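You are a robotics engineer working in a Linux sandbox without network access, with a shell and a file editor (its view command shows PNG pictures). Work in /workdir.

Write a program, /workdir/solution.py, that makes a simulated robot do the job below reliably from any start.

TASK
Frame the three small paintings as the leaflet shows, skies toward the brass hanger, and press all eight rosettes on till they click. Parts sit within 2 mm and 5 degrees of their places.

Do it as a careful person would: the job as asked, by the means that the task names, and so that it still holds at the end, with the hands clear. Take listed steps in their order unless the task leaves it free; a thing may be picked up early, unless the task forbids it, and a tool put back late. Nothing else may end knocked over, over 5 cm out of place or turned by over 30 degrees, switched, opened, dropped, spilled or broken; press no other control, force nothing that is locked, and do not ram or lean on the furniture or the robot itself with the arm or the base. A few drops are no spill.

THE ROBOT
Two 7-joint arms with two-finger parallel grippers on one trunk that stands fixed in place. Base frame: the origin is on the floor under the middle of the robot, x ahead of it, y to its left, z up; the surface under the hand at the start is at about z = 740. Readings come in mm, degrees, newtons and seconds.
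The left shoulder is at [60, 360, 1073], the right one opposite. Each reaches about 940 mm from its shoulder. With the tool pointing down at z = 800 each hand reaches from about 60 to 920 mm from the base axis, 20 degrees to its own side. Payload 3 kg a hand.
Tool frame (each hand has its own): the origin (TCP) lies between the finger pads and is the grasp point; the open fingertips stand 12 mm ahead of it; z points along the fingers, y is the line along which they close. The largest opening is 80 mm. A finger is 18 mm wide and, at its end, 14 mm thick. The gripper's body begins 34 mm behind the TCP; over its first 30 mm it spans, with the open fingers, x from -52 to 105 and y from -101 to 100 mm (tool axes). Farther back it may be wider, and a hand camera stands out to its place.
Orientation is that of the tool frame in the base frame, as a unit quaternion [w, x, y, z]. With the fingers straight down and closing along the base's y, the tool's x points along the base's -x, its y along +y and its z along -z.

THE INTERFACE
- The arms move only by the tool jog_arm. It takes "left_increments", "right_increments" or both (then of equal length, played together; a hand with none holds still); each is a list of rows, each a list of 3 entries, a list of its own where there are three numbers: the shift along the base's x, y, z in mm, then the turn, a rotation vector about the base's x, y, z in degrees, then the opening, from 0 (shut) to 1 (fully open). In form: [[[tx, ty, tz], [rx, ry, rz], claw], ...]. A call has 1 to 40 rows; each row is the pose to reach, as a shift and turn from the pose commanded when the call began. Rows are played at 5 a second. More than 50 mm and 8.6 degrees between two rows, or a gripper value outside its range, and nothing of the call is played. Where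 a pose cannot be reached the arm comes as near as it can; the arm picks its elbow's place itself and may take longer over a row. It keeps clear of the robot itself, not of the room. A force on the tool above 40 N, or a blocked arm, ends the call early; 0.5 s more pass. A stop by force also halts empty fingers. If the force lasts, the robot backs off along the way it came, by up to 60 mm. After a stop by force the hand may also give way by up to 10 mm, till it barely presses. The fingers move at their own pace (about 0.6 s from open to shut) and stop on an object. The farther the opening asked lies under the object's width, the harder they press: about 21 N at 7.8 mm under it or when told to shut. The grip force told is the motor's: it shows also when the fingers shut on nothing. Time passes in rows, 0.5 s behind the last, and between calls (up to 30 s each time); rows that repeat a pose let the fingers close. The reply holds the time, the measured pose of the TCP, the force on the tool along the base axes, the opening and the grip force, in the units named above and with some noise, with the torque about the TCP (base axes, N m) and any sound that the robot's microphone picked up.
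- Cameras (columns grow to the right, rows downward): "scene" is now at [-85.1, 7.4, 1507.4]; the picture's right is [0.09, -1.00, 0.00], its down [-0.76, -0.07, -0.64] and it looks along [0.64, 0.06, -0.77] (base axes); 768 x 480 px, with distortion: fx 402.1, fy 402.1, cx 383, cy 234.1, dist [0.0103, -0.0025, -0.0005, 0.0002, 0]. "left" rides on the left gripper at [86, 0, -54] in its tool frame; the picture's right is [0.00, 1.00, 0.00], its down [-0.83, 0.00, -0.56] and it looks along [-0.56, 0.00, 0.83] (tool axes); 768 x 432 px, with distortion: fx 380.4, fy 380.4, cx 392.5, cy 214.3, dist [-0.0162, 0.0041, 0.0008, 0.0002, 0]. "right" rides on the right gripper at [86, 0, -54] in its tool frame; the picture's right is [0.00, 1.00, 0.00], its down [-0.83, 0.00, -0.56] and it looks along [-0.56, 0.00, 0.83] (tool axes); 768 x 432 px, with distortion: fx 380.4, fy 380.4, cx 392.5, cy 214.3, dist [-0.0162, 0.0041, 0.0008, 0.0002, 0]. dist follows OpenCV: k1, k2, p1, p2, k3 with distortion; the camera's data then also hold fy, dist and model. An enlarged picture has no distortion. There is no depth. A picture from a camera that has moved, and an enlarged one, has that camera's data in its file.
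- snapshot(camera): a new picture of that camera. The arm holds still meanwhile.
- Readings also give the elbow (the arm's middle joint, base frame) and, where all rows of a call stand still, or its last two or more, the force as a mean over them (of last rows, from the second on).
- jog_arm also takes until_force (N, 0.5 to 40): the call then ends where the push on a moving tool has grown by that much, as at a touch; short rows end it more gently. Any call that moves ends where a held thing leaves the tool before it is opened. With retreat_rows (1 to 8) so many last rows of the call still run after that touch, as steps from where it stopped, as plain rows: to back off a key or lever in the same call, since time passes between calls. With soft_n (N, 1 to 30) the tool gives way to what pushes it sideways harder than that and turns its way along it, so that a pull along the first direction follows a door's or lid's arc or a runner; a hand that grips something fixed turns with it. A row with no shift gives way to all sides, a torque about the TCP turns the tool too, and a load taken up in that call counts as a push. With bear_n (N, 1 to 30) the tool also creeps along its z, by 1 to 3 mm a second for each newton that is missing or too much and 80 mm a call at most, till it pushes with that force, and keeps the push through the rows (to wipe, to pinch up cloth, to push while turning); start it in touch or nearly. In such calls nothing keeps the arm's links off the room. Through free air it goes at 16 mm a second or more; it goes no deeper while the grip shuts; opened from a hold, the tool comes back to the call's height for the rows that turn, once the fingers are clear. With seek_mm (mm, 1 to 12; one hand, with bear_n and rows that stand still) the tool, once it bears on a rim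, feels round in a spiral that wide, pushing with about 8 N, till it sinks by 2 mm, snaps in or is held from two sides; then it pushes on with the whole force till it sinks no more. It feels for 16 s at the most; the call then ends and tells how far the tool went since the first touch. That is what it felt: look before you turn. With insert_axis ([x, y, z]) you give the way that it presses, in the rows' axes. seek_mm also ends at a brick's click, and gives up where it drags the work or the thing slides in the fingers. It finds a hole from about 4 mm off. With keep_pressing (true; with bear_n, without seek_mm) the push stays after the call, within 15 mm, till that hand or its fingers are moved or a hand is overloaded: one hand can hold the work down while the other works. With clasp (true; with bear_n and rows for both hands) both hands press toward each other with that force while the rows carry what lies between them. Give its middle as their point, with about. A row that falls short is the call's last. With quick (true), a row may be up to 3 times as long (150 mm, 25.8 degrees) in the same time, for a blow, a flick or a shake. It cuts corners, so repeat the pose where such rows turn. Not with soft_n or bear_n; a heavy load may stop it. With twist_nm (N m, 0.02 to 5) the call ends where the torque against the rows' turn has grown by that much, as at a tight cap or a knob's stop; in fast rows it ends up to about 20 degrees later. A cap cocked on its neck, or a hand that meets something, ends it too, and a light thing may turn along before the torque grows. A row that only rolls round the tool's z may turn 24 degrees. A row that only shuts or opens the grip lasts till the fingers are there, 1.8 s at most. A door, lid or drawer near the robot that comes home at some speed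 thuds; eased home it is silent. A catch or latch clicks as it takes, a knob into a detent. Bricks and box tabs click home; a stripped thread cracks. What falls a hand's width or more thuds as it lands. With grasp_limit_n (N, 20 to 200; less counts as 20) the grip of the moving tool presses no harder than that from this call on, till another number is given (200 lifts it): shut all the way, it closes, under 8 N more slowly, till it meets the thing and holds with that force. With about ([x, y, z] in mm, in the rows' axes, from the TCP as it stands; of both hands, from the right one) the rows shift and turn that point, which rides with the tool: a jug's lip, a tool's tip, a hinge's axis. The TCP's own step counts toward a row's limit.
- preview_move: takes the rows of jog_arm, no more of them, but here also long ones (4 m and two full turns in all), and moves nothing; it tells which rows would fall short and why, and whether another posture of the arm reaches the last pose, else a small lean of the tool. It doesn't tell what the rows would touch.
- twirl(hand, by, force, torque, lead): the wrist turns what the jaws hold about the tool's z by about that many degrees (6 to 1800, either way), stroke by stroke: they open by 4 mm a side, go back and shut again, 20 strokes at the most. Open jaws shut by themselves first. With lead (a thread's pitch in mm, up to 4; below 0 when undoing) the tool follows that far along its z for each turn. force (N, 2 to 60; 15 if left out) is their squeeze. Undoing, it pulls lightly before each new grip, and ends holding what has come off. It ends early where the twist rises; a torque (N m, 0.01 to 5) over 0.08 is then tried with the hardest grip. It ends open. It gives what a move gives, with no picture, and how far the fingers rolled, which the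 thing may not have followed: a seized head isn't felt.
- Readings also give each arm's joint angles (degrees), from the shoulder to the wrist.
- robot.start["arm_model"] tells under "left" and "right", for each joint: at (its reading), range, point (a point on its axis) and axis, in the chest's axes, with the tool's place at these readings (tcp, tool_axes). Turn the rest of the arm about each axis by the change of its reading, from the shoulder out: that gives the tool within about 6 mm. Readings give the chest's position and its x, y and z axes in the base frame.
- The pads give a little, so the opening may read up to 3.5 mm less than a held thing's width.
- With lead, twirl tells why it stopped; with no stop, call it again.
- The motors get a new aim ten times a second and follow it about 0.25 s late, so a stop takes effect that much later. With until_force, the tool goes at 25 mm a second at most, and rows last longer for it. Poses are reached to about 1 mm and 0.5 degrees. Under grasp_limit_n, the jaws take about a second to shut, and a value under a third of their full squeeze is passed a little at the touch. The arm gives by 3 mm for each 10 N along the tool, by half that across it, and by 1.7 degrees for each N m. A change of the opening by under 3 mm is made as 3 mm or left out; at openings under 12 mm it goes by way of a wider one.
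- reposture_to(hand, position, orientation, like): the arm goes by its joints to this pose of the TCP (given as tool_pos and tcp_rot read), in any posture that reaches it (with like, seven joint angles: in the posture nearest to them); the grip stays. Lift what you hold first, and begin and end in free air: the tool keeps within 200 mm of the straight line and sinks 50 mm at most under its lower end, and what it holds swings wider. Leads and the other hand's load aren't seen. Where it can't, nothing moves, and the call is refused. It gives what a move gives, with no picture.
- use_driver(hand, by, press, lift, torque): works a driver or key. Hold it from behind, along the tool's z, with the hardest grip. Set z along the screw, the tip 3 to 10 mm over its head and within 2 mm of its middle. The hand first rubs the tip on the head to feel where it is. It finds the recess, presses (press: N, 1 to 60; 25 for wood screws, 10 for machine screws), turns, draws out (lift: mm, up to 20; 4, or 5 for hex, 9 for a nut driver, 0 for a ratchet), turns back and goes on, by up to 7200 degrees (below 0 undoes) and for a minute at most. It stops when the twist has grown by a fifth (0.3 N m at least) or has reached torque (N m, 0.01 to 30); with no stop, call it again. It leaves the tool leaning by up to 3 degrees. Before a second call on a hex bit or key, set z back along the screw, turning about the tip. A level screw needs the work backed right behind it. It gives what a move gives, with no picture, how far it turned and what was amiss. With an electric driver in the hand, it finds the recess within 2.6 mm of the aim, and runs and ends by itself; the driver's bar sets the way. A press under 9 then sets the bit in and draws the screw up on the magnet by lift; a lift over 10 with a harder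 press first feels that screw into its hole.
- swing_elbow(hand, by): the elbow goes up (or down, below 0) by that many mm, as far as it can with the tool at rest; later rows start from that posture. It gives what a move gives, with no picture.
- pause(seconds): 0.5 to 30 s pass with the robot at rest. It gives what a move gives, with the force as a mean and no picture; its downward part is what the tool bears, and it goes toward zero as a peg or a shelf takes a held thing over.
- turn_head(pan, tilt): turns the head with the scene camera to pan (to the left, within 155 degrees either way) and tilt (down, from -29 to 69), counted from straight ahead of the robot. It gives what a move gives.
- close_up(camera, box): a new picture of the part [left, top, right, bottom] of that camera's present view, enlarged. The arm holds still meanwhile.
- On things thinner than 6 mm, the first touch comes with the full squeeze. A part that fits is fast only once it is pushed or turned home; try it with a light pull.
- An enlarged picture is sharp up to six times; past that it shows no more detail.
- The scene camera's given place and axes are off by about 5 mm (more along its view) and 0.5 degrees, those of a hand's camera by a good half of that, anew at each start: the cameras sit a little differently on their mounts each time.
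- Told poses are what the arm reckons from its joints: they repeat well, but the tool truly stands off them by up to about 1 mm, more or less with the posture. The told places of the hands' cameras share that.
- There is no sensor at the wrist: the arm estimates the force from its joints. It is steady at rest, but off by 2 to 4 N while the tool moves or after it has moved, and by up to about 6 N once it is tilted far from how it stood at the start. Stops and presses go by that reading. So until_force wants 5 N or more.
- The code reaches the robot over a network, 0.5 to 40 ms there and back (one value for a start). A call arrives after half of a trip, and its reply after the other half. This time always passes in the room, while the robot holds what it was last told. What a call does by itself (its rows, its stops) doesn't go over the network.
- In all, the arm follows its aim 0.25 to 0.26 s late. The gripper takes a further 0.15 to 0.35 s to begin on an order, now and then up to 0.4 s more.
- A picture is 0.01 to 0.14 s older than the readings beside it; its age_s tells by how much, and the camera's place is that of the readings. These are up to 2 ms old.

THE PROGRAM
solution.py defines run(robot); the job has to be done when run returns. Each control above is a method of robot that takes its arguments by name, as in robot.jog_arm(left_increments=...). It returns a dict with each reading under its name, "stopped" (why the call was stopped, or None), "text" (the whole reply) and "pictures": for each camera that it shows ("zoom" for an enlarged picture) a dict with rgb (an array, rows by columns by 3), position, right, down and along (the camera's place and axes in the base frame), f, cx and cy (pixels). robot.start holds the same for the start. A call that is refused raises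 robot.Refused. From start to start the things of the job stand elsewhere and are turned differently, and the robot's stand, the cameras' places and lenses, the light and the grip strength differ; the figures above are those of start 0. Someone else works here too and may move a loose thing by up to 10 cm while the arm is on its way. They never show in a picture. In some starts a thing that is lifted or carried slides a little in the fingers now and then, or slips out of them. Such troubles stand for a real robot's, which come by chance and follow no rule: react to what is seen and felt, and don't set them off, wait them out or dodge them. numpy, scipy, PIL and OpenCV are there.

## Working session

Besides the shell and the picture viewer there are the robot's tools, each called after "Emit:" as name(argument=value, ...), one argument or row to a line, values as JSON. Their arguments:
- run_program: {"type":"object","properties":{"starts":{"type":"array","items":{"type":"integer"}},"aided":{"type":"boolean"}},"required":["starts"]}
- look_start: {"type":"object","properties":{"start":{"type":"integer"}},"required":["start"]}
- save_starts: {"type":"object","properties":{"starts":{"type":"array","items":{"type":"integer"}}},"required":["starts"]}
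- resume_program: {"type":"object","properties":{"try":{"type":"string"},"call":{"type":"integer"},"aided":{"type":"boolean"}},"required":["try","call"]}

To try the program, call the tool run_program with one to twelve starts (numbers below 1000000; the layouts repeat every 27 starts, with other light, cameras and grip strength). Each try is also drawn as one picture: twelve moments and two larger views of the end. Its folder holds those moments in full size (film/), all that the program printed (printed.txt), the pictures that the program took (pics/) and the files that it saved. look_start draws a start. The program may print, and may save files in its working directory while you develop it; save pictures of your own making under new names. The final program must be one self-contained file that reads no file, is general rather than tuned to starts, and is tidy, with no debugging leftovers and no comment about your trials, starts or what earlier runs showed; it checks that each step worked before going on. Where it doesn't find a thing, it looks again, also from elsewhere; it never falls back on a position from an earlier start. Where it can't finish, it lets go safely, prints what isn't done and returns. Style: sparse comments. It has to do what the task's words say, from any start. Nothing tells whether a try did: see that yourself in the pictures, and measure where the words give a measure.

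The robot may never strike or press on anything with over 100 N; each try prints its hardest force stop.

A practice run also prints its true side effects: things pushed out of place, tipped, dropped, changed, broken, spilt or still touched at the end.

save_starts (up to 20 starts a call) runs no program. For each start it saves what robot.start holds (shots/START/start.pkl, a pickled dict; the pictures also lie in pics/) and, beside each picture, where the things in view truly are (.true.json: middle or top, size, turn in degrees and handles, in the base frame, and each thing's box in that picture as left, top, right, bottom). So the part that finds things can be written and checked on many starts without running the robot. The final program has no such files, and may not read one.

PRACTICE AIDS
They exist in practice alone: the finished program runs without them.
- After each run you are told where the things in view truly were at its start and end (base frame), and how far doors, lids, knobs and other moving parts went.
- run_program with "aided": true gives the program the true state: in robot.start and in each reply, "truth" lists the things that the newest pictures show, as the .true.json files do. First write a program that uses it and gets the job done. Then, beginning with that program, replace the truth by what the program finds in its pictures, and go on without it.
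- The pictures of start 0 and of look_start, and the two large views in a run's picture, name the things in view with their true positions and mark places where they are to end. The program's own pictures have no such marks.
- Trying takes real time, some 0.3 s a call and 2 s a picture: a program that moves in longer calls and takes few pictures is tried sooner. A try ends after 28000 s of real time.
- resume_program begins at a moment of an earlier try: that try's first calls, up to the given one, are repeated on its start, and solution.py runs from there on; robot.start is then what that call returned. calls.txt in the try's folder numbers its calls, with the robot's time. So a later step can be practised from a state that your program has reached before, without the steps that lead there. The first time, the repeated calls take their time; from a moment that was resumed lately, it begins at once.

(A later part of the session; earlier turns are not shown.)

```bash
cd /workdir && sed -n 381,740p src/d_job.py; cat src/z_debug.py
```

```text
        self.slots += [Thing(SHORT_RAIL, flat(0, y, 9)) for _, y in PINS[::2]]
        self.slots += [Thing(ROSETTE, flat(x, y, 27)) for x, y in PINS]

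    # -- choosing the next move

    def dislike(self, hand, pose):
        """Extra cost of a grasp that was tried before or that needs a long turn of the wrist."""
        turn = abs(sum(wrist_twist(hand, pose)) - sum(wrist_twist(hand, self.arms[hand].pose)))
        return turn / 400 + 1.5 * sum(np.all(np.less(gap(pose, other), 9)) for other in self.tried)

    def free_spots(self, kind, terrain):
        """Clear places on the table, with costs that are low where both hands reach well."""
        rails = self.on_board(slot for slot in self.slots if slot.shape in RAILS)
        sole = skin(kind.bulk, 10, 0)
        spots, clear = [], []
        for x, y, yaw in itertools.product(range(355, 790, 25), range(-425, 520, 25), range(0, kind.period, 45)):
            far = sum(max(0, norm((x, y) - shoulder(hand)[:2]) - 720) for hand in SIDE)
            spots.append((far / 25 + norm((x, y) - self.board[:2, 3]) / 300, Thing(kind, flat(x, y, TABLE, yaw))))
        for cost, spot in sorted(spots, key=lambda entry: entry[0]):
            if len(clear) < 60 and terrain.clearance(spot.pose, sole, 21) > -1:
                if not any(overlap(spot, rail, 30) for rail in rails):
                    clear.append((cost + 2 * (terrain.clearance(spot.pose, sole, 32) < -1), spot))
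        return sorted(clear, key=lambda entry: entry[0])

    def plan_aside(self, part, hands=SIDE):
        """Bring a part to lie upright where there is room."""
        kind, terrain = part.shape, self.terrain(part)
        spots, means = self.free_spots(kind, terrain), (terrain, hands, self.dislike)
        plan = NO_PLAN
        if not is_tipped(part):
            plan = best_plan("set_aside", part, grasps(part, *means), spots, terrain)._replace(slot=None)
        elif kind in RAILS and tipping(part) > 135:
            plan = plan_flip(part, tipped_grasps(part, kind.spots[-2:], *means), spots, terrain)
        elif kind in RAILS:
            plan = plan_roll(part, *means)
        if plan.cost == np.inf and not lies_flat(part):
            plan = plan_turn(part, tipped_grasps(part, kind.spots, *means), spots, terrain)
        return plan if plan.cost < (14 if lies_flat(part) else 40) else cheapest([plan, plan_drag(part, *means)])

    def plan_rescue(self, part, hands=SIDE):
        """Nudge a fallen painting home if it is nearly there, else set the part aside."""
        nudges = [plan_nudge(part, self.board @ slot.pose, hands, self.dislike)._replace(slot=slot)
                  for slot in self.open_slots() if slot.shape is part.shape and slot.shape in PAINTINGS]
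        return cheapest([self.plan_aside(part, hands), *nudges])

    def plan_fit(self, part, slots, hands=SIDE):
        terrain = self.terrain(part)
        options = [(cost, slot, seat) for cost, slot in slots for seat in self.on_board([slot])
                   if slot.shape is part.shape
                   and not any(in_the_way(seat, other) for other in self.loose if other is not part)]
        plan = best_plan("fit", part, grasps(part, terrain, hands, self.dislike),
                         [(cost, seat) for cost, _, seat in options], terrain)
        return plan._replace(slot=next((slot for _, slot, seat in options if seat is plan.slot), None))

    def choose(self):
        """The next move: right a fallen part, clear the frame's way, fit a part or make it easier to take."""
        plan = cheapest(self.plan_rescue(part) for part in self.loose if not lies_flat(part))
        if plan.cost < np.inf:
            return plan
        kind = self.open_slots()[0].shape
        kinds = PAINTINGS if kind in PAINTINGS else (kind,)
        slots = [slot for slot in self.open_slots() if slot.shape in kinds]
        seats = self.on_board(slots)
        parts = [part for part in self.loose if part.shape in kinds and lies_flat(part)]
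        if not parts:
            return NO_PLAN
        obstacles = [part for part in self.loose
                     if part.shape not in kinds and any(in_the_way(seat, part) for seat in seats)]
        if not obstacles:
            bare = Terrain(self.fixtures())
            least = [min(cost + best_goal(hand, grip, seat, bare)[0] for hand in SIDE for cost, grip in grips(kind))
                     for seat in seats]
            supply = np.mean([part.pose[1, 3] for part in parts])
            costs = [-abs(seat.pose[1, 3] - supply) / 400 - easiest for seat, easiest in zip(seats, least)]
            plan = cheapest(self.plan_fit(part, list(zip(costs, slots))) for part in parts)
            if plan.cost < 5:
                return plan
        return cheapest(map(self.plan_aside, obstacles or parts))

    # -- handling

    def inspect(self, arm, view, part):
        """Measure a part and its neighbours with the hand's camera."""
        found = None
        for other in [other for other in self.loose if overlap(part, other, 45)]:
            rest = [thing for thing in self.loose if thing is not other]
            seen, support = relocate(view, other, 13, arm.fingers() + rest + self.assembly())
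            seen = sky_first(view, settle(seen, view.eye))
            sure = other is not part or any(same_place(other, known) for known in self.examined)
            if self.is_hidden(other, view):
                found = other if other is part and sure else found
            elif support > (0.5 if sure else 0.58 if other.shape is ROSETTE else 0.72):
                if lies_flat(seen) or not lies_flat(other):
                    self.loose = [*rest, seen]
                    self.refined.insert(0, seen)
                    found = seen if other is part else found
        if found is None:
            raise Setback(f"the {part.shape.name} does not lie as it seemed to")
        return found

    def approach(self, arm, plan):
        """Bring the open fingers over a part, and plan anew with what the hand's camera shows."""
        view = arm.look_from(plan.grasp.pose @ flat(z=-70), self.terrain())
        part, hands = self.inspect(arm, view, plan.part), [arm.hand]
        plan = self.plan_fit(part, [(0, plan.slot)], hands) if plan.act == "fit" else self.plan_rescue(part, hands)
        if plan.cost == np.inf:
            raise Setback(f"the {part.shape.name} needs another grip")
        arm.opening = min(80, plan.grasp.opening or 40)
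        arm.travel(raised(plan.grasp.pose, 20), self.terrain())
        arm.move(raised(plan.grasp.pose, 20), until_force=8)
        view = arm.look()
        if self.is_hidden(part, view):
            return plan
        seen, support = relocate(view, part, 8, arm.fingers() + self.assembly())
        shift = apply(along_ray(view.eye, middle(seen), middle(part)[2]), middle(seen)) - middle(part)
        if support < 0.45 or norm(shift) > 5:
            raise Setback(f"the {part.shape.name} is not where it was")
        return plan._replace(grasp=plan.grasp._replace(pose=frame(shift) @ plan.grasp.pose))

    def pick(self, arm, plan):
        part, kind, grasp = plan.part, plan.part.shape, plan.grasp
        arm.move(raised(grasp.pose, 16), grasp.pose, step=4, until_force=7)
        if gap(arm.pose, grasp.pose)[0] > 3:
            raise Setback(f"the fingers met something beside the {kind.name}")
        arm.set_jaws(0)
        under, over = (10, 6 if kind in RAILS else 1.5) if is_tipped(part) else (3.5, 1.5)
        if not -under < arm.width - kind.size[1] < over:
            arm.set_jaws(grasp.opening)
            raise Setback(f"the fingers did not close on the {kind.name} alone")
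        arm.held = Thing(kind, inv(grasp.grip))
        arm.lift(12, step=6)
        try:
            arm.measure_load(arm.look(), self.assembly(), play=2)
            if lies_flat(part) and gap(arm.held.pose, inv(grasp.grip))[0] > 8 + kind.size[0] / 40:
                raise Setback(f"the {kind.name} lies askew in the fingers")
        except Setback:
            arm.move(grasp.pose, until_force=6)
            arm.leave(arm.held)
            raise
        if lies_flat(part):
            arm.centre_camera()

    def drag(self, arm, plan, depth=2.5, step=5):
        arm.set_jaws(plan.grasp.opening)
        arm.move(raised(plan.grasp.pose, 7), until_force=7)
        arm.move(raised(plan.grasp.pose, -5), step=2, until_force=6)
        pressing = raised(arm.pose, -depth)
        arm.move(pressing, *(slide @ pressing for slide in plan.goal), step=step, until_force=7 * depth)
        arm.lift(20)

    def nudge(self, arm, plan):
        self.drag(arm, plan, depth=3.5, step=2.5)
        arm.lift(25)
        self.confirm(arm, plan.slot, plan.slot.pose)

    def roll(self, arm, plan):
        arm.set_jaws(0)
        if not arm.move(plan.grasp.pose, step=4, until_force=7):
            arm.move(plan.goal @ plan.grasp.pose, step=3, until_force=12)
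        arm.lift(25)

    def flip(self, arm, plan):
        poses = swing(plan.goal, arm.held.shape, inv(arm.held.pose))
        arm.travel(raised(poses[0], 10), self.terrain())
        self.doubt(Thing(arm.held.shape, plan.goal))
        arm.held = None
        arm.move(*poses, step=8, until_force=25)
        arm.let_go()

    def set_aside(self, arm, plan=None):
        """Put the held part on a free spot, as nearly upright as the grip allows."""
        load, terrain = arm.load(), self.terrain()
        ways = [Grasp(0, arm.hand, arm.pose, None, inv(arm.held.pose))]
        spots = self.free_spots(load.shape, terrain)
        plan = NO_PLAN if is_tipped(load) else best_plan("set_aside", load, ways, spots, terrain)
        if plan.cost == np.inf:
            plan = plan_turn(load, ways, spots, terrain)
        if plan.cost == np.inf:
            raise Setback(f"there is no room for the {load.shape.name}")
        tool = plan.goal @ inv(arm.held.pose)
        arm.travel(raised(tool, 12), terrain)
        arm.move(raised(tool, -1), until_force=6)
        load = arm.load()
        arm.leave(arm.held, rub=load.shape is ROSETTE)
        self.loose.append(load)
        if is_tipped(load):
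            self.doubt(load)

    def measure_board(self, arm, view, newcomer):
        blockers = [*arm.fingers(), newcomer]
        group = [Thing(BOARD, SAME), *self.placed]
        pose, support = locate(view, group, self.board, (4, 4, 1.2, 0.3, 0.3, 1), blockers)
        if support < 0.5:
            wider = locate(view, group, self.board, (10, 10, 6, 2, 2, 3), blockers)
            pose, support = wider if wider[1] > support + 0.1 else (pose, support)
        if support < 0.35:
            raise Setback("the frame cannot be made out")
        self.board = level(pose) if pose[2, 3] < TABLE + 3 else pose
        return pose

    def sight(self, arm, twin):
        """The seat of the held part as the hand's camera sees it, and how the part's rim lies against it."""
        view = arm.look()
        arm.measure_load(view, self.assembly())
        seat = turned_like(self.measure_board(arm, view, arm.load()) @ twin, arm.load())
        return seat, rim_miss(seat, arm.load())

    def line_up(self, arm, twin, height):
        """Bring the held part to a height right over its seat, by sight."""
        seat = self.board @ twin
        arm.travel(raised(seat, height) @ inv(arm.held.pose), self.terrain())
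        for attempt in range(5):
            if arm.move(raised(seat, height) @ inv(arm.held.pose), until_force=8):
                arm.lift(10)
            seat, miss = self.sight(arm, twin)
            if norm(miss[:, :2], axis=1).max() < 1 and np.ptp(miss[:, 2]) < 2:
                break
            if attempt:     # make up for what the arm stands off its aim
                arm.aim = arm.pose
        return seat

    def lower(self, arm, twin):
        """Set the held part on its seat; tells whether it went in."""
        entry, top, allowed = FITS[arm.held.shape]
        seat = self.line_up(arm, twin, entry + 6)
        arm.move(raised(seat, entry + 3) @ inv(arm.held.pose), until_force=8)
        for sway in (1.5, 2.5):
            arm.sink(seat @ inv(arm.held.pose), top, allowed - 1, sway)
            if arm.held.shape is ROSETTE and arm.clicked:
                return True
            seen, miss = self.sight(arm, twin)
            if miss[:, 2].max() < allowed and norm(miss, axis=1).max() < allowed + 1:
                return True
            top = miss[:, 2].max() + 1.5
            seat = seen @ level(inv(seen) @ arm.load().pose, 0)
            arm.move(raised(seat, top) @ inv(arm.held.pose), step=3)
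        arm.lift(entry + 6 - top, step=6)
        return False

    def fit(self, arm, plan):
        slot, twin = plan.slot, inv(self.board) @ plan.goal
        arm.clicked = False
        if not any(self.lower(arm, twin) for _ in range(3)):
            raise Setback(f"the {slot.shape.name} does not go in")
        held, arm.held = arm.held, None
        self.doubt(Thing(slot.shape, self.board @ twin))
        try:
            self.snap_on(arm, held) if slot.shape is ROSETTE else arm.leave(held)
        finally:
            snapped = slot.shape is ROSETTE and arm.clicked and not arm.held
            if snapped:
                self.clicks += 1
                self.accept(slot)
        if not snapped:
            self.confirm(arm, slot, twin)

    def snap_on(self, arm, held):
        """Press a rosette home: first as it is held, then with the shut fingertips."""
        crown = apply(arm.pose @ held.pose, (0, 0, ROSETTE.size[2]))
        tool = frame(crown - apply(arm.pose, (0, 0, 12))) @ arm.pose
        arm.press(15)
        arm.leave(held)
        if not arm.clicked:
            arm.move(raised(tool, 6), raised(tool, -3), step=3, until_force=8)
            arm.press(13, 17, 21)
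            arm.lift(35)

    def looks_seated(self, arm, view, kind, twin):
        seat = self.measure_board(arm, view, Thing(kind, self.board @ twin)) @ twin
        spread = (3, 3, 4, 2, 2, 19 if kind is ROSETTE else 2)
        pose, support = locate_one(view, Thing(kind, seat), spread, arm.fingers() + self.assembly())
        miss = rim_miss(seat, Thing(kind, pose))
        return support > 0.55 and norm(miss[:, :2], axis=1).max() < 2 and miss[:, 2].max() < 1.7

    def confirm(self, arm, slot, twin):
        """See that a part sits on its seat with the hand off; two more looks settle a doubt."""
        arm.opening = 80
        arm.lift(15, step=6)
        if not self.looks_seated(arm, arm.look(), slot.shape, twin):
            for turn in (45, -30):
                view = arm.look_from(vantage(arm.hand, (self.board @ twin)[:3, 3], 90, turn), self.terrain())
                if not self.looks_seated(arm, view, slot.shape, twin):
                    raise Setback(f"the {slot.shape.name} does not sit right")
        self.accept(slot)

    def accept(self, slot):
        self.placed.append(slot)
        self.suspect, self.wary = None, False

    # -- the whole

    def empty_hands(self):
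        for arm in self.arms.values():
            if arm.held:
                arm.read(self.robot.pause(seconds=1))
            if arm.held and arm.is_empty():
                self.doubt(arm.load())
                arm.held = None
            elif arm.held:
                self.set_aside(arm)

    def step(self):
        self.empty_hands()
        self.survey()
        plan = self.choose()
        if plan.cost == np.inf:
            if self.examined:
                self.doubt(self.examined[0])
            raise Setback("the next part is not to be seen or cannot be gripped")
        arm = self.arms[plan.grasp.hand]
        try:
            plan = self.approach(arm, plan)
            if plan.grasp.grip is not None:
                self.pick(arm, plan)
        except Setback:
            self.tried.append(plan.grasp.pose)
            self.doubt(plan.part)
            raise
        self.forget(plan.part)
        if not arm.held:
            self.tried.append(plan.grasp.pose)
            self.doubt(plan.part)
        getattr(self, plan.act)(arm, plan)

    def withdraw(self):
        with suppress(*self.troubles):
            self.empty_hands()
        for arm in self.arms.values():
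            with suppress(*self.troubles):
                if arm.held:
                    arm.move(raised(arm.pose, TABLE + 13 - arm.pose[2, 3]), until_force=6)
                    arm.let_go()
            with suppress(*self.troubles):
                arm.park(self.terrain())

    def work(self):
        idle = 0
        while idle < PATIENCE and (self.open_slots() or not self.slots):
            done = len(self.placed)
            try:
                self.step() if self.slots else self.prepare()
            except self.troubles as trouble:
                print("Setback:", trouble)
            idle = 0 if len(self.placed) > done else idle + 1

    def report(self):
        undone = [f"{count} x {kind.name} not fitted"
                  for kind, count in Counter(slot.shape for slot in self.open_slots()).items()]
        silent = sum(slot.shape is ROSETTE for slot in self.placed) - self.clicks
        undone += [f"{silent} x rosette not clicked"] * bool(silent)
        undone += ["the frame and its leaflet were not made out"] * (not self.slots)
        print("Not done: " + ", ".join(undone) if undone else "The frame is assembled.")


def run(robot):
    job = Job(robot)
    job.work()
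    job.withdraw()
    job.report()


# ======== debug ========
import time, traceback, sys, os, pickle
np.set_printoptions(precision=2, suppress=True, linewidth=220)
LOG = open('log.txt', 'w')
DBG = dict(truth=[], n=0, pic=0, img=0)
def log(*a):
    print(*a, file=LOG, flush=True)
def p6(T): return np.r_[T[:3, 3], turn_of(T)]
def true_near(name, pos):
    c = [t for t in DBG['truth'] if name.split()[0] in t['name']]
    if not c: return ''
    t = min(c, key=lambda t: norm(np.array(t['centre'][:2]) - pos[:2]))
    return 'truth %s yaw %s tilt %s z %s' % (t['centre'], t['yaw'], t['tilt'], t['foot_top_z'])
class Spy:
    def __init__(s, robot): s.r = robot; s.start = robot.start; s.Refused = robot.Refused
    def __getattr__(s, name):
        def call(**kw):
            DBG['n'] += 1
            r = getattr(s.r, name)(**kw)
            if r.get('truth'):
                DBG['truth'] = r['truth']
                pickle.dump((DBG['n'], r['truth']), TRUTHLOG); TRUTHLOG.flush()
            extra = [l[:230] for l in r['text'].split('\n') if not l.startswith(('left', 'right', 'chest', 'head', 'time', 'stop'))]
            if name in ('snapshot', 'close_up'):
                DBG['last_pic'] = DBG['n']
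                return r
            h = kw.get('hand') or ('left' if 'left_increments' in kw else 'right')
            opts = {k: v for k, v in kw.items() if not k.endswith('increments') and name == 'jog_arm'}
            rows = kw.get(h + '_increments', [[0, 0, 0]])
            log('  #%d %s %s n%d' % (DBG['n'], name[:4], h[0], len(rows)), np.array(rows[-1][0]), opts or '', '->', r[h + '_tool_pos'], 'w', r[h + '_gripper_width'], 'F', r[h + '_force'], 't', r['time'], r['stopped'] or '', *extra)
            return r
        return call
_locate = locate
def locate(view, group, pose, spread, blockers=()):
    out, q = _locate(view, group, pose, spread, blockers)
    caller = [f.name for f in traceback.extract_stack()[-5:-1] if f.name not in ('locate_one', '<listcomp>', 'relocate')][-1]
    if caller not in ('find_parts', 'locate_fallen', 'borne_out'):
        name = getattr(group[0].shape, 'name', 'board' if group[0].shape is BOARD else 'leaflet')
        at = out @ group[0].pose
        DBG['img'] += 1
        log('    fit%d %s %s q %.2f d' % (DBG['img'], caller, name, q), p6(inv(pose) @ out), 'at', np.r_[at[:3, 3], yaw_of(at)], true_near(name, at[:3, 3]) if caller in ('inspect', 'looks_seated', 'approach') else '')
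        if name != 'leaflet':
            im = np.ascontiguousarray((np.clip(view.rgb / 255, 0, 1) ** .75 * 255).astype('u1')[:, :, ::-1])
            P, D = visible_edges(view, group, out, blockers)
            for u, v in view.project(P, out): im[int(round(v)), int(round(u))] = (0, 255, 0)
            cv2.imwrite('fit%03d.jpg' % DBG['img'], im, [1, 88])
            pickle.dump(dict(call=DBG['last_pic'], told=view.told, cam=view.pose, lens=view.lens, name=name, pose=pose, spread=spread, out=out), FITLOG); FITLOG.flush()
    return out, q
FITLOG = open('fits.pkl', 'wb'); TRUTHLOG = open('truth.pkl', 'wb')
def spy(cls, name, show=None):
    f = getattr(cls, name)
    def g(s, *a, **k):
        t0 = time.time(); r = f(s, *a, **k)
        if show: log(name, show(s, r, *a), '(%.1fs)' % (time.time() - t0))
        return r
    setattr(cls, name, g)
def show_part(p):
    return '%s at %s tip %.0f foot %.1f' % (p.shape.name, np.r_[middle(p), heading(p)], tipping(p), foot_height(p) - TABLE)
def show_plan(s, p, *a):
    if p.cost == np.inf: return 'NO PLAN'
    return '%s %s -> %s cost %.1f %s tool %s open %.0f grip %s' % (p.act.upper(), show_part(p.part), (p.slot.pose if p.slot else np.reshape(p.goal, (-1, 4, 4))[0])[:2, 3], p.cost, p.grasp.hand, np.r_[p.grasp.pose[:3, 3], yaw_of(p.grasp.pose)], p.grasp.opening, turn_of(p.grasp.pose @ DOWN) if p.grasp.grip is None else np.r_[p.grasp.grip[0, 3], p.grasp.grip[2, 3], 180 - lean_of(p.grasp.grip)])
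spy(Job, 'choose', show_plan); spy(Job, 'approach', show_plan)
spy(Job, 'examine', lambda s, r, g, eye: '%s guess %s -> %s %s' % (g.shape.name, np.r_[middle(g), heading(g)], r and show_part(s.examined[-1]), true_near(g.shape.name, middle(g))))
def save_fit(view, group, out, blockers):
    DBG['img'] += 1
    im = np.ascontiguousarray((np.clip(view.rgb / 255, 0, 1) ** .75 * 255).astype('u1')[:, :, ::-1])
    P, D = visible_edges(view, group, out, blockers)
    for u, v in view.project(P, out): im[int(round(v)), int(round(u))] = (0, 255, 0)
    cv2.imwrite('fit%03d.jpg' % DBG['img'], im, [1, 88])
_borne = borne_out
CANDS = []
def borne_out(part, looks):
    q, part = _borne(part, looks)
    CANDS.append((q, part, looks))
    return q, part
_examine = Job.examine
def examine(s, *a):
    CANDS.clear()
    r = _examine(s, *a)
    shown = []
    for q, part, looks in sorted(CANDS, key=lambda c: -c[0]):
        if len(shown) < 2 and all(norm(middle(part) - middle(o)) > 6 or abs(tipping(part) - tipping(o)) > 12 for o in shown):
            shown.append(part)
            for view, blockers in looks: save_fit(view, [Thing(part.shape, SAME)], part.pose, blockers)
            log('    fit%d likeliest #%d q %.2f' % (DBG['img'], DBG['last_pic'], q), show_part(part))
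    return r
Job.examine = examine
spy(Job, 'survey', lambda s, r: '%d loose of %d, %d examined' % (len(s.loose), len(s.open_slots()), len(s.examined)))
spy(Job, 'calibrate_head', lambda s, r: 'scene error %s' % p6(s.scene_error))
spy(Job, 'prepare', lambda s, r: (p6(s.board), p6(inv(s.board) @ s.leaflet), [k.shape.name for k in s.slots[:3]], [p6(a.error) for a in s.arms.values()]))
spy(Arm, 'measure_load', lambda s, r, *a: 'tool in part %s tip %.0f' % (p6(inv(s.held.pose) @ DOWN), tipping(s.load())))
spy(Job, 'sight', lambda s, r, arm, *a: '%s xy %.2f top %.2f' % (p6(inv(r[0]) @ arm.load().pose), norm(r[1][:, :2], axis=1).max(), r[1][:, 2].max()))
import builtins
def print(*a, **k):
    if a[:1] == ('Setback:',): builtins.print('SETBACK', *a[1:], file=LOG, flush=True); a = (DBG['n'], *a[1:])
    builtins.print(*a, **k)
_run = run
def run(robot):
    t0 = time.time()
    try: _run(Spy(robot))
    except Exception: log(traceback.format_exc()); print('EXC', traceback.format_exc()[-200:])
    log('END %.0fs calls %d' % (time.time() - t0, DBG['n']))
```

```bash
cd /workdir && cat dev/h.py dev/mem.py dev/ed.py dev/ev.sh dev/lg.sh dev/m.py exp/base.py; ls runs/040_start64 runs/040_start64/pics | head -60; sh dev/ev.sh runs/040_start64 0 80 200
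```

```text
import sys,json,glob,time,os
src=''.join(open(f).read() for f in sorted(glob.glob('/workdir/src/[a-y]_*.py')))
exec(compile(src,'core','exec'))
np.set_printoptions(precision=2,suppress=True,linewidth=200)
def loadf(f):
    p=json.load(open(f[:-4]+'.json')); p['rgb']=cv2.imread(f)[:,:,::-1].copy(); return p
def load(run,i):
    run=glob.glob(f'/workdir/runs/{run}*')[0] if not os.path.isdir(f'/workdir/runs/{run}') else f'/workdir/runs/{run}'
    return loadf(sorted(glob.glob(f'{run}/pics/{int(i):03d}_*.png'))[0])
def draw(view,items,blockers=(),gamma=.75,up=1):
    im=np.ascontiguousarray((np.clip(view.rgb/255,0,1)**gamma*255).astype('u1')[:,:,::-1])
    if up!=1: im=cv2.resize(im,None,fx=up,fy=up,interpolation=cv2.INTER_CUBIC)
    for k,(group,pose) in enumerate(items):
        P,D=visible_edges(view,group,pose,blockers)
        for u,v in (view.project(P,pose)+.5)*up-.5: im[int(round(v)),int(round(u))]=[(0,255,0),(255,255,0),(255,0,255)][k%3]
    return im
def mont(I,cols,name='/workdir/tmp/a.png'):
    h=max(i.shape[0] for i in I); w=max(i.shape[1] for i in I)
    I=[cv2.copyMakeBorder(i,0,h-i.shape[0],0,w-i.shape[1],0) for i in I]
    while len(I)%cols: I.append(I[0]*0)
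    cv2.imwrite(name,np.vstack([np.hstack(I[j:j+cols]) for j in range(0,len(I),cols)]))
def p6(T): return np.r_[T[:3,3],turn_of(T)]
def kind_of(t):
    n=t['name']
    return HILL if 'hill' in n else FIELD if 'field' in n else MOOR if 'moor' in n else LONG_RAIL if 'long' in n else SHORT_RAIL if 'short' in n else ROSETTE if 'rosette' in n else None
def true_thing(t):
    k=kind_of(t); return Thing(k,flat(t['centre'][0],t['centre'][1],TABLE,t['yaw']+(90 if k in PAINTINGS else 18 if k is ROSETTE else 0)))
def alone(shape): return [Thing(shape, SAME)]
import pickle
def fits(run):
    f=open(f'/workdir/runs/{run}/fits.pkl','rb')
    while True:
        try: yield pickle.load(f)
        except EOFError: return
_J={}
def pic_of(run,d):
    if run not in _J: _J[run]=[(f,json.load(open(f))) for f in sorted(glob.glob(f'/workdir/runs/{run}/pics/*.json'))]
    c=[(abs(int(os.path.basename(f).split('_')[0])-d['call']*1.06),f) for f,j in _J[run] if 'position' in j and norm(np.array(j['position'])-d['told'][:3,3])<0.02 and abs(j['f']-d['lens'][0,0])<0.1]
    v=View(loadf(min(c)[1][:-5]+'.png')); v.pose=d['cam']; return v
import resource,re
def rss(tag):
    print('%-22s'%tag,*[k+' '+str(int(re.search(k+r':\s+(\d+)',s)[1])//1024) for k in('RssAnon','RssFile','VmHWM')])
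rss('python')
exec(open('/workdir/dev/h.py').read())
rss('imports')
fs=sorted(glob.glob('/workdir/runs/036_start61/pics/*zoom.png'))
tiles=[loadf(f) for f in fs[:2]]
print([t['rgb'].shape for t in tiles])
v=View(stitch(tiles)); print(v.size); rss('stitch')
top=TopView(v); rss('top')
t=time.time(); v.edge_distance; rss('edges %.2f'%(time.time()-t))
t=time.time(); parts=find_parts(top,Counter({HILL:1,FIELD:1,MOOR:1,LONG_RAIL:2,SHORT_RAIL:4,ROSETTE:8})); rss('parts %d %.2f'%(len(parts),time.time()-t))
print(np.array([np.r_[middle(p)[:2],heading(p)] for p in parts[:9]]).ravel())
class R: 
    Refused=KeyError; start=pickle.load(open('/workdir/shots/44/start.pkl','rb'))
job=Job(R()); job.board=flat(659,180,740); job.leaflet=job.board@flat(205,-17)
job.slots=[Thing(kind, flat(0, y, 6)) for kind, y in zip(PAINTINGS, (75, 0, -75))]+[Thing(LONG_RAIL, flat(x, 0, 9, 90)) for x in (50, -50)]
job.loose=parts
t=time.time(); p=job.choose(); rss('choose %.2f %.2f'%(p.cost,time.time()-t))
t=time.time(); print([round(job.plan_aside(q).cost,2) for q in parts[:8]]); rss('aside %.2f'%(time.time()-t))
print(len(job.terrain().__dict__.get('blocks',job.terrain().__dict__.get('outlines'))))
A,B,C,D,Z=['/workdir/src/'+n for n in('a_geom.py','b_vision.py','c_plan.py','d_job.py','z_debug.py')]
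def sub(p, old, new):
    s=open(p).read(); assert s.count(old)==1, (s.count(old), p, old); open(p,'w').write(s.replace(old,new))
def between(p,a,b,new):
    s=open(p).read(); i=s.index(a); j=s.index(b,i); open(p,'w').write(s[:i]+new+s[j:])
#!/bin/sh
# events: ev.sh run from to
awk -v a=$2 -v b=$3 '{ if (match($0,/^  #[0-9]+/)) n=substr($0,4,RLENGTH-3)+0; if (n>=a && n<=b) print n, $0 }' /workdir/runs/$1/log.txt | grep -E "INJECT|SETBACK|^[0-9]+ examine|^[0-9]+ approach|likeliest" | grep -v "approach FIT" | sed 's/  */ /g; s/([0-9.]*s)//; s/truth/T/; s/\(\.[0-9]\)[0-9]/\1/g' | cut -c1-${4:-170}
#!/bin/sh
# usage: lg.sh run from to   (call numbers)
awk -v a=$2 -v b=$3 '{ if (match($0,/^  #[0-9]+/)) n=substr($0,4,RLENGTH-3)+0; if (n>=a && n<=b) print }' /workdir/runs/$1/log.txt | sed -e "s/right joints allow.*\]//; s/{'until_force': \([0-9]*\)}/U\1/; s/stopped in row.*as was asked.*/TOUCH/; s/  */ /g" | cut -c1-${4:-200}
import sys,cv2,numpy as np,glob
run=sorted(glob.glob(f'/workdir/runs/{sys.argv[1]}*'),key=len)[0]; cols=int(sys.argv[2]); I=[]
for i in sys.argv[3:]:
    f=f'{run}/fit{int(i[1:]):03d}.jpg' if i[0]=='f' else sorted(glob.glob(f'{run}/pics/{int(i):03d}_*.png'))[0]
    im=cv2.imread(f)
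    if i[0]!='f': im=((im/255.)**.75*255).astype('u1')
    if im.shape[1]>768: im=cv2.resize(im,None,fx=768/im.shape[1],fy=768/im.shape[1],interpolation=cv2.INTER_AREA)
    cv2.putText(im,i,(5,25),0,.8,(0,255,255),2); I.append(im)
h=max(i.shape[0] for i in I); I=[cv2.copyMakeBorder(i,0,h-i.shape[0],0,768-i.shape[1],0) for i in I]
while len(I)%cols: I.append(I[0]*0)
cv2.imwrite('/workdir/tmp/a.png',np.vstack([np.hstack(I[j:j+cols]) for j in range(0,len(I),cols)]))

def resumed(robot, board, leaflet, errors, nplaced):
    robot.start['pictures'] = robot.snapshot(camera='scene')['pictures']
    job = Job(robot)
    job.board = flat(*board); job.leaflet = job.board @ flat(*leaflet)
    for a, e in zip(job.arms.values(), errors): a.error = frame(e[:3], e[3:])
    job.slots = [Thing(kind, flat(0, y, 6)) for kind, y in zip(PAINTINGS, (75, 0, -75))]
    job.slots += [Thing(LONG_RAIL, flat(x, 0, 9, 90)) for x in (50, -50)]
    job.slots += [Thing(SHORT_RAIL, flat(0, y, 9)) for _, y in PINS[::2]]
    job.slots += [Thing(ROSETTE, flat(x, y, 27)) for x, y in PINS]
    job.placed = job.slots[:nplaced]
    view = job.table_view()
    seen, q = locate(view, [Thing(BOARD, SAME), *job.placed], job.board, (25, 25, 15, .5, .5, 2))
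    _, job.scene_error = calibrate([(view, seen)], job.board, (0.01,) * 3, (4, 4, 9, 0.5, 0.5, 0.5))
    return job

def take(job, kind):
    part = min((p for p in job.loose if p.shape is kind and lies_flat(p)), key=lambda p: norm(middle(p)[:2] - (520, 0)))
    plan = job.plan_aside(part)
    arm = job.arms[plan.grasp.hand]
    plan = job.approach(arm, plan); job.pick(arm, plan); job.forget(plan.part)
    return arm

def tidy(job, n=8):
    acts = []
    for k in range(n):
        try:
            job.empty_hands(); job.survey()
            if all(lies_flat(p) for p in job.loose) and not job.missing():
                break
            survey, job.survey = job.survey, lambda: None
            acts.append('%d' % max(tipping(p) for p in job.loose) if not job.missing() else 'missing')
            try:
                if job.missing(): continue
                plan = job.choose()
                if plan.act in ('fit', None): acts.append('noplan'); break
                acts.append(plan.act)
                job.step()
            finally: job.survey = survey
        except Setback as e:
            log('SETBACK', e); acts.append('!')
    else: acts.append('GAVE UP')
    log('TIDY', acts); print(DBG['n'], ' '.join(acts))
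    return acts
runs/040_start64:
calls.txt
film
film.png
fit001.jpg
fit002.jpg
fit003.jpg
fit004.jpg
fit011.jpg
fit012.jpg
fit013.jpg
fit014.jpg
fit015.jpg
fit016.jpg
fit017.jpg
fit024.jpg
fit025.jpg
fit026.jpg
fit027.jpg
fit028.jpg
fit029.jpg
fit030.jpg
fit031.jpg
fit032.jpg
fit033.jpg
fit034.jpg
fit035.jpg
fit036.jpg
fit037.jpg
fit038.jpg
fit039.jpg
fit040.jpg
fit041.jpg
fit042.jpg
fit043.jpg
fit044.jpg
fit045.jpg
fit046.jpg
fit047.jpg
fit048.jpg
fit049.jpg
fit050.jpg
fit051.jpg
fit052.jpg
fit053.jpg
fit054.jpg
fit055.jpg
fit056.jpg
fit057.jpg
fit058.jpg
fit059.jpg
fit060.jpg
fit061.jpg
fit062.jpg
fit063.jpg
fit064.jpg
fit065.jpg
fit066.jpg
fit067.jpg
fit068.jpgawk: fatal: cannot open file `/workdir/runs/runs/040_start64/log.txt' for reading: No such file or directory
```

```bash
cd /workdir && ls runs/040_start64/pics | grep png | head -24 | tr '\n' ' '; sh dev/lg.sh 040_start64 0 50 210
```

```text
000_left.png 000_right.png 000_scene.png 006_zoom.png 007_zoom.png 008_zoom.png 012_left.png 015_left.png 017_left.png 025_right.png 028_right.png 030_right.png 035_zoom.png 036_zoom.png 037_zoom.png 039_zoom.png 040_zoom.png 046_zoom.png 047_zoom.png 051_right.png 054_right.png 063_zoom.png 064_zoom.png 068_left.png  #1 jog_ l n26 [-216.44 487.5 -50.48] -> [358.7, 630.5, 1002.4] w 80.1 F [0.4, -0.5, -0.3] t 5.8 
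 #2 jog_ l n2 [-8.7 19.5 -2.4] -> [349.7, 649.7, 999.8] w 80.1 F [0.4, -0.1, 0.9] t 6.8 
 #3 jog_ r n19 [-189.5 -315.6 -48.3] -> [349.7, -649.8, 1000.0] w 80.1 F [-0.1, -0.4, 0.4] t 11.1 
 fit1 find_board board q 0.84 d [ -9.44 -14.17 -3.87 -0.03 -0.12 0.01] at [710.56 34.83 736.13 0.01] 
 fit2 find_board board q 0.84 d [-9.44 13.82 -3.87 -0.03 -0.13 0.01] at [710.56 34.82 736.13 0.01] 
 fit3 find_board board q 0.34 d [-12.7 -11.93 -0.76 0.21 0.03 0.28] at [707.3 49.07 739.24 0.28] 
 fit4 find_board board q 0.29 d [-14.51 8.26 0.99 -0.25 0.13 -0.27] at [705.49 17.26 740.99 -0.27] 
 fit5 find_leaflet leaflet q 0.59 d [ 27.1 -15.23 2.84 -0.09 -0.18 -2.33] at [897.68 -50.36 742.84 -2.32] 
 fit6 find_leaflet leaflet q 0.95 d [33.19 15.35 1.77 -0.63 -0.27 -3.42] at [903.75 50.22 741.77 -3.41] 
 fit7 find_leaflet leaflet q 0.58 d [33.38 43.07 3.61 0.17 -0.05 -1.84] at [903.92 147.94 743.61 -1.83] 
 fit8 find_leaflet leaflet q 0.59 d [-27.78 -15.22 2.77 -0.09 -0.2 -2.33] at [897.8 -50.35 742.77 -2.32] 
 fit9 find_leaflet leaflet q 0.95 d [-21.67 15.35 1.7 -0.62 -0.3 -3.42] at [903.88 50.22 741.7 -3.41] 
 fit10 find_leaflet leaflet q 0.57 d [-20.11 42.8 2.74 -0.2 -0.09 -2.51] at [905.42 147.67 742.74 -2.5 ] 
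 #7 jog_ l n26 [ 242.15 -482.76 -77.97] -> [592.1, 167.0, 922.3] w 80.1 F [0.1, -0.1, 1.5] t 18.7 
 #8 jog_ l n8 [ 67.55 -135.23 -22.3 ] -> [660.1, 31.7, 898.9] w 80.1 F [-0.8, 1.2, 0.8] t 20.8 
 fit11 calibrate_hand board q 0.87 d [ 0.41 -5.83 -6.54 0.05 -0.04 -0.05] at [710.97 29. 733.46 -0.03] 
 #10 jog_ l n15 [34.33 51.51 1.1 ] -> [694.9, 83.4, 900.6] w 80.1 F [0.2, 1.5, -0.3] t 24.6 
 fit12 calibrate_hand board q 0.86 d [-2.54 -6.03 -6.5 -0.01 0.07 -0.02] at [708.02 28.8 733.5 -0.01] 
 #12 jog_ l n15 [ 58.22 -20.47 -0.6 ] -> [752.3, 62.7, 900.5] w 80.1 F [-0.6, 0.8, 0.4] t 28.4 
 fit13 calibrate_hand board q 0.85 d [-3.66 -3.46 -6.49 0.08 0.18 -0.08] at [706.9 31.36 733.51 -0.06] 
 #14 jog_ l n26 [-304.77 444.92 75.38] -> [447.7, 508.0, 974.9] w 80.1 F [-0.1, 0.6, -0.1] t 34.4 
 #15 jog_ l n9 [-97.7 142. 25.1] -> [350.0, 649.8, 1000.2] w 80.1 F [1.0, 0.1, -0.2] t 36.8 
 #16 repo l n1 0 -> [350.4, 649.9, 999.8] w 80.1 F [0.9, 0.9, 0.3] t 38.4 
 #17 jog_ r n26 [221.34 488.22 -71.43] -> [571.7, -161.8, 928.7] w 80.1 F [0.1, 0.7, 1.2] t 44.2 
 #18 jog_ r n11 [ 87.87 195.51 -28.7 ] -> [659.2, 33.4, 900.2] w 80.1 F [0.0, -0.7, -0.7] t 46.9 
 fit14 calibrate_hand board q 0.89 d [-2.83 -2.93 5.92 0.19 0.17 0.04] at [707.73 31.9 745.92 0.06] 
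 #20 jog_ r n15 [ 39.24 -48.11 -0.2 ] -> [698.4, -14.8, 900.3] w 80.1 F [1.0, -1.4, -1.0] t 50.7 
 fit15 calibrate_hand board q 0.88 d [-1.02 -7.54 5.78 -0.18 0.2 0.01] at [709.55 27.29 745.78 0.02] 
 #22 jog_ r n15 [56.88 25.1 -0.3 ] -> [755.2, 10.2, 899.2] w 80.1 F [1.1, 0.6, -0.2] t 54.5 
 fit16 calibrate_hand board q 0.88 d [ 3.09 -6.35 6.06 -0.27 0.01 0.08] at [713.65 28.48 746.06 0.09] 
 #24 jog_ r n26 [-281.39 -458.47 70. ] -> [474.2, -448.0, 970.0] w 80.1 F [0.4, 0.7, 0.8] t 60.5 
 #25 jog_ r n12 [-124.2 -202. 30. ] -> [349.7, -650.4, 999.6] w 80.1 F [0.8, -0.5, -0.5] t 63.4 
 #26 repo r n1 0 -> [349.8, -649.6, 999.5] w 80.1 F [1.5, -0.3, -0.4] t 65.1 
 fit17 calibrate_head board q 0.83 d [ 0.1 3.98 -3.67 -0.04 -0.11 -0.01] at [710.33 34.77 736.33 0.01] 
calibrate_head scene error [ 1.15 -0.86 -2.04 0.08 0.15 0. ] (8.4s)
 fit18 find_leaflet leaflet q 0.61 d [ 29.6 -15.94 5.61 0.02 -0.26 -1.93] at [899.87 -55.06 745.61 -1.9 ] 
 fit19 find_leaflet leaflet q 0.96 d [34.18 14.65 4.9 -0.66 -0.67 -3.42] at [904.4 45.53 744.9 -3.39] 
 fit20 find_leaflet leaflet q 0.39 d [35.22 42.03 -0.71 0.09 0.27 -1.46] at [905.39 142.92 739.29 -1.43] 
 fit21 find_leaflet leaflet q 0.62 d [-24.56 -15.88 5.2 0. -0.35 -1.99] at [900.71 -55. 745.2 -1.96] 
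 fit22 find_leaflet leaflet q 0.93 d [-18.8 12.18 4.11 0.45 -0.33 -1.07] at [906.42 43.06 744.11 -1.04] 
 fit23 find_leaflet leaflet q 0.59 d [-18.21 42.4 5.34 -0.31 -0.48 -2.61] at [906.96 143.28 745.34 -2.58] 
prepare (array([710.23, 30.79, 740. , 0. , 0. , 0.03]), array([194.18, 14.65, 0. , 0. , 0. , -3.42]), ['hill painting', 'field painting', 'moor painting'], [array([ 1.49, 2.35, -6.23, -0.01, 0.07, -0.02]), arra
 #32 jog_ l n26 [ -75.68 -531. -119.83] -> [304.8, 320.8, 926.0] w 80.1 F [-0.1, -0.4, 0.8] t 76.0 
SETBACK the left arm did not get there: None
 #33 jog_ l n18 [ 45.2 329.2 74. ] -> [349.6, 649.6, 1000.2] w 80.1 F [-0.5, -1.1, 0.8] t 80.1 
 #34 repo l n1 0 -> [349.7, 649.9, 999.5] w 80.1 F [0.7, -0.1, -0.3] t 84.0 
 #37 jog_ r n26 [ -64.97 528.59 -119.58] -> [284.8, -120.9, 880.3] w 80.1 F [0.7, -1.2, 0.1] t 95.5 
 #38 jog_ r n6 [-12.96 105.61 -24.3 ] -> [272.3, -15.6, 856.1] w 80.1 F [1.2, -0.6, -1.1] t 97.6 
 #40 jog_ r n13 [-9.06 -4.11 -0.1 ] -> [262.7, -19.6, 855.9] w 80.1 F [0.2, 0.0, -0.4] t 107.0 
 fit24 <genexpr> short rail q 0.13 d [-0.19 0.46 -0.06 -0.91 1.25 -1.44] at [263.25 -29.09 767.37 -88.5 ] 
 fit25 <genexpr> short rail q 0.45 d [-0.47 0.06 0.75 -0.12 0.34 0.02] at [262.97 -29.32 766.59 -90.04] 
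 fit26 <genexpr> short rail q 0.15 d [ 0.31 0.43 -1.86 0.3 -0.14 1.62] at [274.67 -19.86 766.58 177.42] 
 fit27 <genexpr> short rail q 0.53 d [-0.41 1.41 0.19 -0.9 -0.14 -0.52] at [ 272.62 -20.72 765.95 -176.28] 
 fit28 <genexpr> short rail q 0.14 d [ 0.5 2.71 -1.37 -0.58 0.71 0.44] at [274.25 -14.56 759.09 -2.85] 
 fit29 <genexpr> short rail q 0.69 d [ 0.54 -0.45 0.53 0.29 -0.07 0.84] at [272.36 -14.75 762.11 5.54] 
 fit30 <genexpr> short rail q 0.18 d [-0.7 0.28 0.32 -0.23 0.22 0.53] at [272.74 -9.46 757.89 0.83] 
 fit31 <genexpr> short rail q 0.67 d [-1.32 0.37 -0.19 -0. -0.02 0.57] at [273.25 -10.04 757.71 4.41] 
 fit32 <genexpr> short rail q 0.14 d [-0.53 0.95 1.49 -1.18 -1.62 0.73] at [267.83 -27.06 766.17 65.99] 
 fit33 <genexpr> short rail q 0.46 d [-1.57 -1.71 -1.36 0.71 -0.3 1.05] at [266.09 -28.88 763.18 64.86] 
 fit34 <genexpr> short rail q 0.18 d [ 2.14 0.37 0.77 0.3 -0.42 0.52] at [265.48 0.04 747.68 90.11] 
 fit35 <genexpr> short rail q 0.42 d [-1.5 0.24 -0.45 -0.32 0.37 -0.29] at [265.88 -3.63 746.25 89.24] 
 fit36 <genexpr> short rail q 0.65 d [-0.45 0.09 -0.84 0.01 -0. 0.78] at [ 283.44 -8.5 773.52 -125.89] 
 fit37 <genexpr> short rail q 0.13 d [-0.71 -1.05 -2.14 -0.38 1.28 -0.37] at [ 281.81 -8.7 772.71 -123.88] 
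 fit38 <genexpr> short rail q 0.61 d [-1.19 -0.53 -0.43 0.03 0.01 0.32] at [281.42 -3.19 767.4 -67.25] 
 fit39 <genexpr> short rail q 0.18 d [-1.09 -1.73 -1.22 -0.43 -0.03 0.47] at [280.27 -3.26 766.44 -67.17] 
 fit40 <genexpr> short rail q 0.64 d [-0.07 -0.22 -0.32 0. 0. 0.34] at [ 279.51 -11.98 761.5 -101.55] 
 fit41 <genexpr> short rail q 0.23 d [-1.01 -0.57 -1.57 1.09 1.29 -0.99] at [278.24 -13.12 761.66 -96.95] 
 fit42 <genexpr> short rail q 0.37 d [-1.21 0.56 -0.06 -0.48 -0.05 -1.1 ] at [285.18 12.07 754.52 75.25] 
 fit43 <genexpr> short rail q 0.17 d [ 0.95 0.98 1.18 0.61 -1.72 0.11] at [283.92 14.54 754.81 78.18] 
 fit44 <genexpr> short rail q 0.62 d [-0.8 0.35 -1.04 -0.08 0.02 0.04] at [281.17 -8.6 766.63 -70. ] 
 fit45 <genexpr> short rail q 0.17 d [-0.83 -0.09 -1.65 -0.04 0.61 0.37] at [280.46 -8.77 766.42 -71.02] 
 fit46 <genexpr> short rail q 0.62 d [-1.19 0.09 -1.21 0.04 0.01 0.37] at [ 280.89 -17.71 765.72 -109.89] 
 fit47 <genexpr> short rail q 0.11 d [-0.29 -2.14 0.16 0.14 -0.22 -0.41] at [ 281.54 -16.55 763.3 -107.51] 
 fit48 <genexpr> short rail q 0.60 d [-0.2 2.48 0.06 0.08 -0.02 0.84] at [262.08 -29.39 748.79 85. ] 
 fit49 <genexpr> short rail q 0.24 d [-0.5 -0.65 -1.42 0.08 -1.52 1.34] at [265.04 -29.65 750.56 85.89] 
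 fit50 <genexpr> short rail q 0.48 d [ 0.01 -0.11 -0. 0. -0. 0.06] at [286.66 -13.18 757.41 97.86] 
 fit51 <genexpr> short rail q 0.21 d [ 0.2 1.26 1.78 0.93 0.22 -0.97] at [284.37 -13.12 756.91 95.54] 
 fit52 <genexpr> short rail q 0.57 d [-1.42 -0.42 -0.14 0.04 -0.01 1.75] at [286.16 -33.29 756.44 79.37] 
 fit53 <genexpr> short rail q 0.19 d [-0.98 0.09 0.61 -0.35 -0.63 1.02] at [285.32 -32.71 756.47 77.7 ] 
examine short rail guess [272. -11. 749. 91.] -> False truth [467.0, 101.0, 749.0] yaw -9.0 tilt 0 z [740.0, 758.0] (49.7s)
 fit55 likeliest #41 q 0.44 short rail at [288.29 -12.15 759.29 88.97] tip 108 foot 38.6
 fit57 likeliest #41 q 0.42 short rail at [264.27 -9.83 757.41 90.02] tip 90 foot 34.8
 #42 jog_ r n26 [ 72.75 -525.33 120.08] -> [302.4, -298.5, 920.0] w 80.1 F [0.1, -0.3, -1.6] t 118.8 
 #43 repo r n1 0 -> [350.0, -650.2, 1000.0] w 80.1 F [-1.0, -1.3, -0.3] t 122.4 
 #44 jog_ l n18 [ -91.52 -297.95 -143.5 ] -> [292.0, 460.8, 908.8] w 80.1 F [0.0, -0.3, -0.2] t 127.2 
SETBACK the left arm did not get there: None
 #45 jog_ l n12 [ 58. 189.2 91.2] -> [350.3, 650.2, 999.8] w 80.1 F [0.0, -0.1, 1.2] t 130.2 
 #46 repo l n1 0 -> [349.8, 649.4, 999.8] w 80.1 F [0.0, 0.4, 1.6] t 134.2 
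 #49 jog_ l n26 [ 452.44 -256.72 -133.15] -> [802.2, 393.3, 866.8] w 80.1 F [0.5, 0.2, 0.6] t 144.8 
 #50 jog_ l n3 [ 36.23 -21.16 -10.8 ] -> [838.9, 372.1, 856.1] w 80.1 F [0.4, 1.4, -0.1] t 146.0 
```

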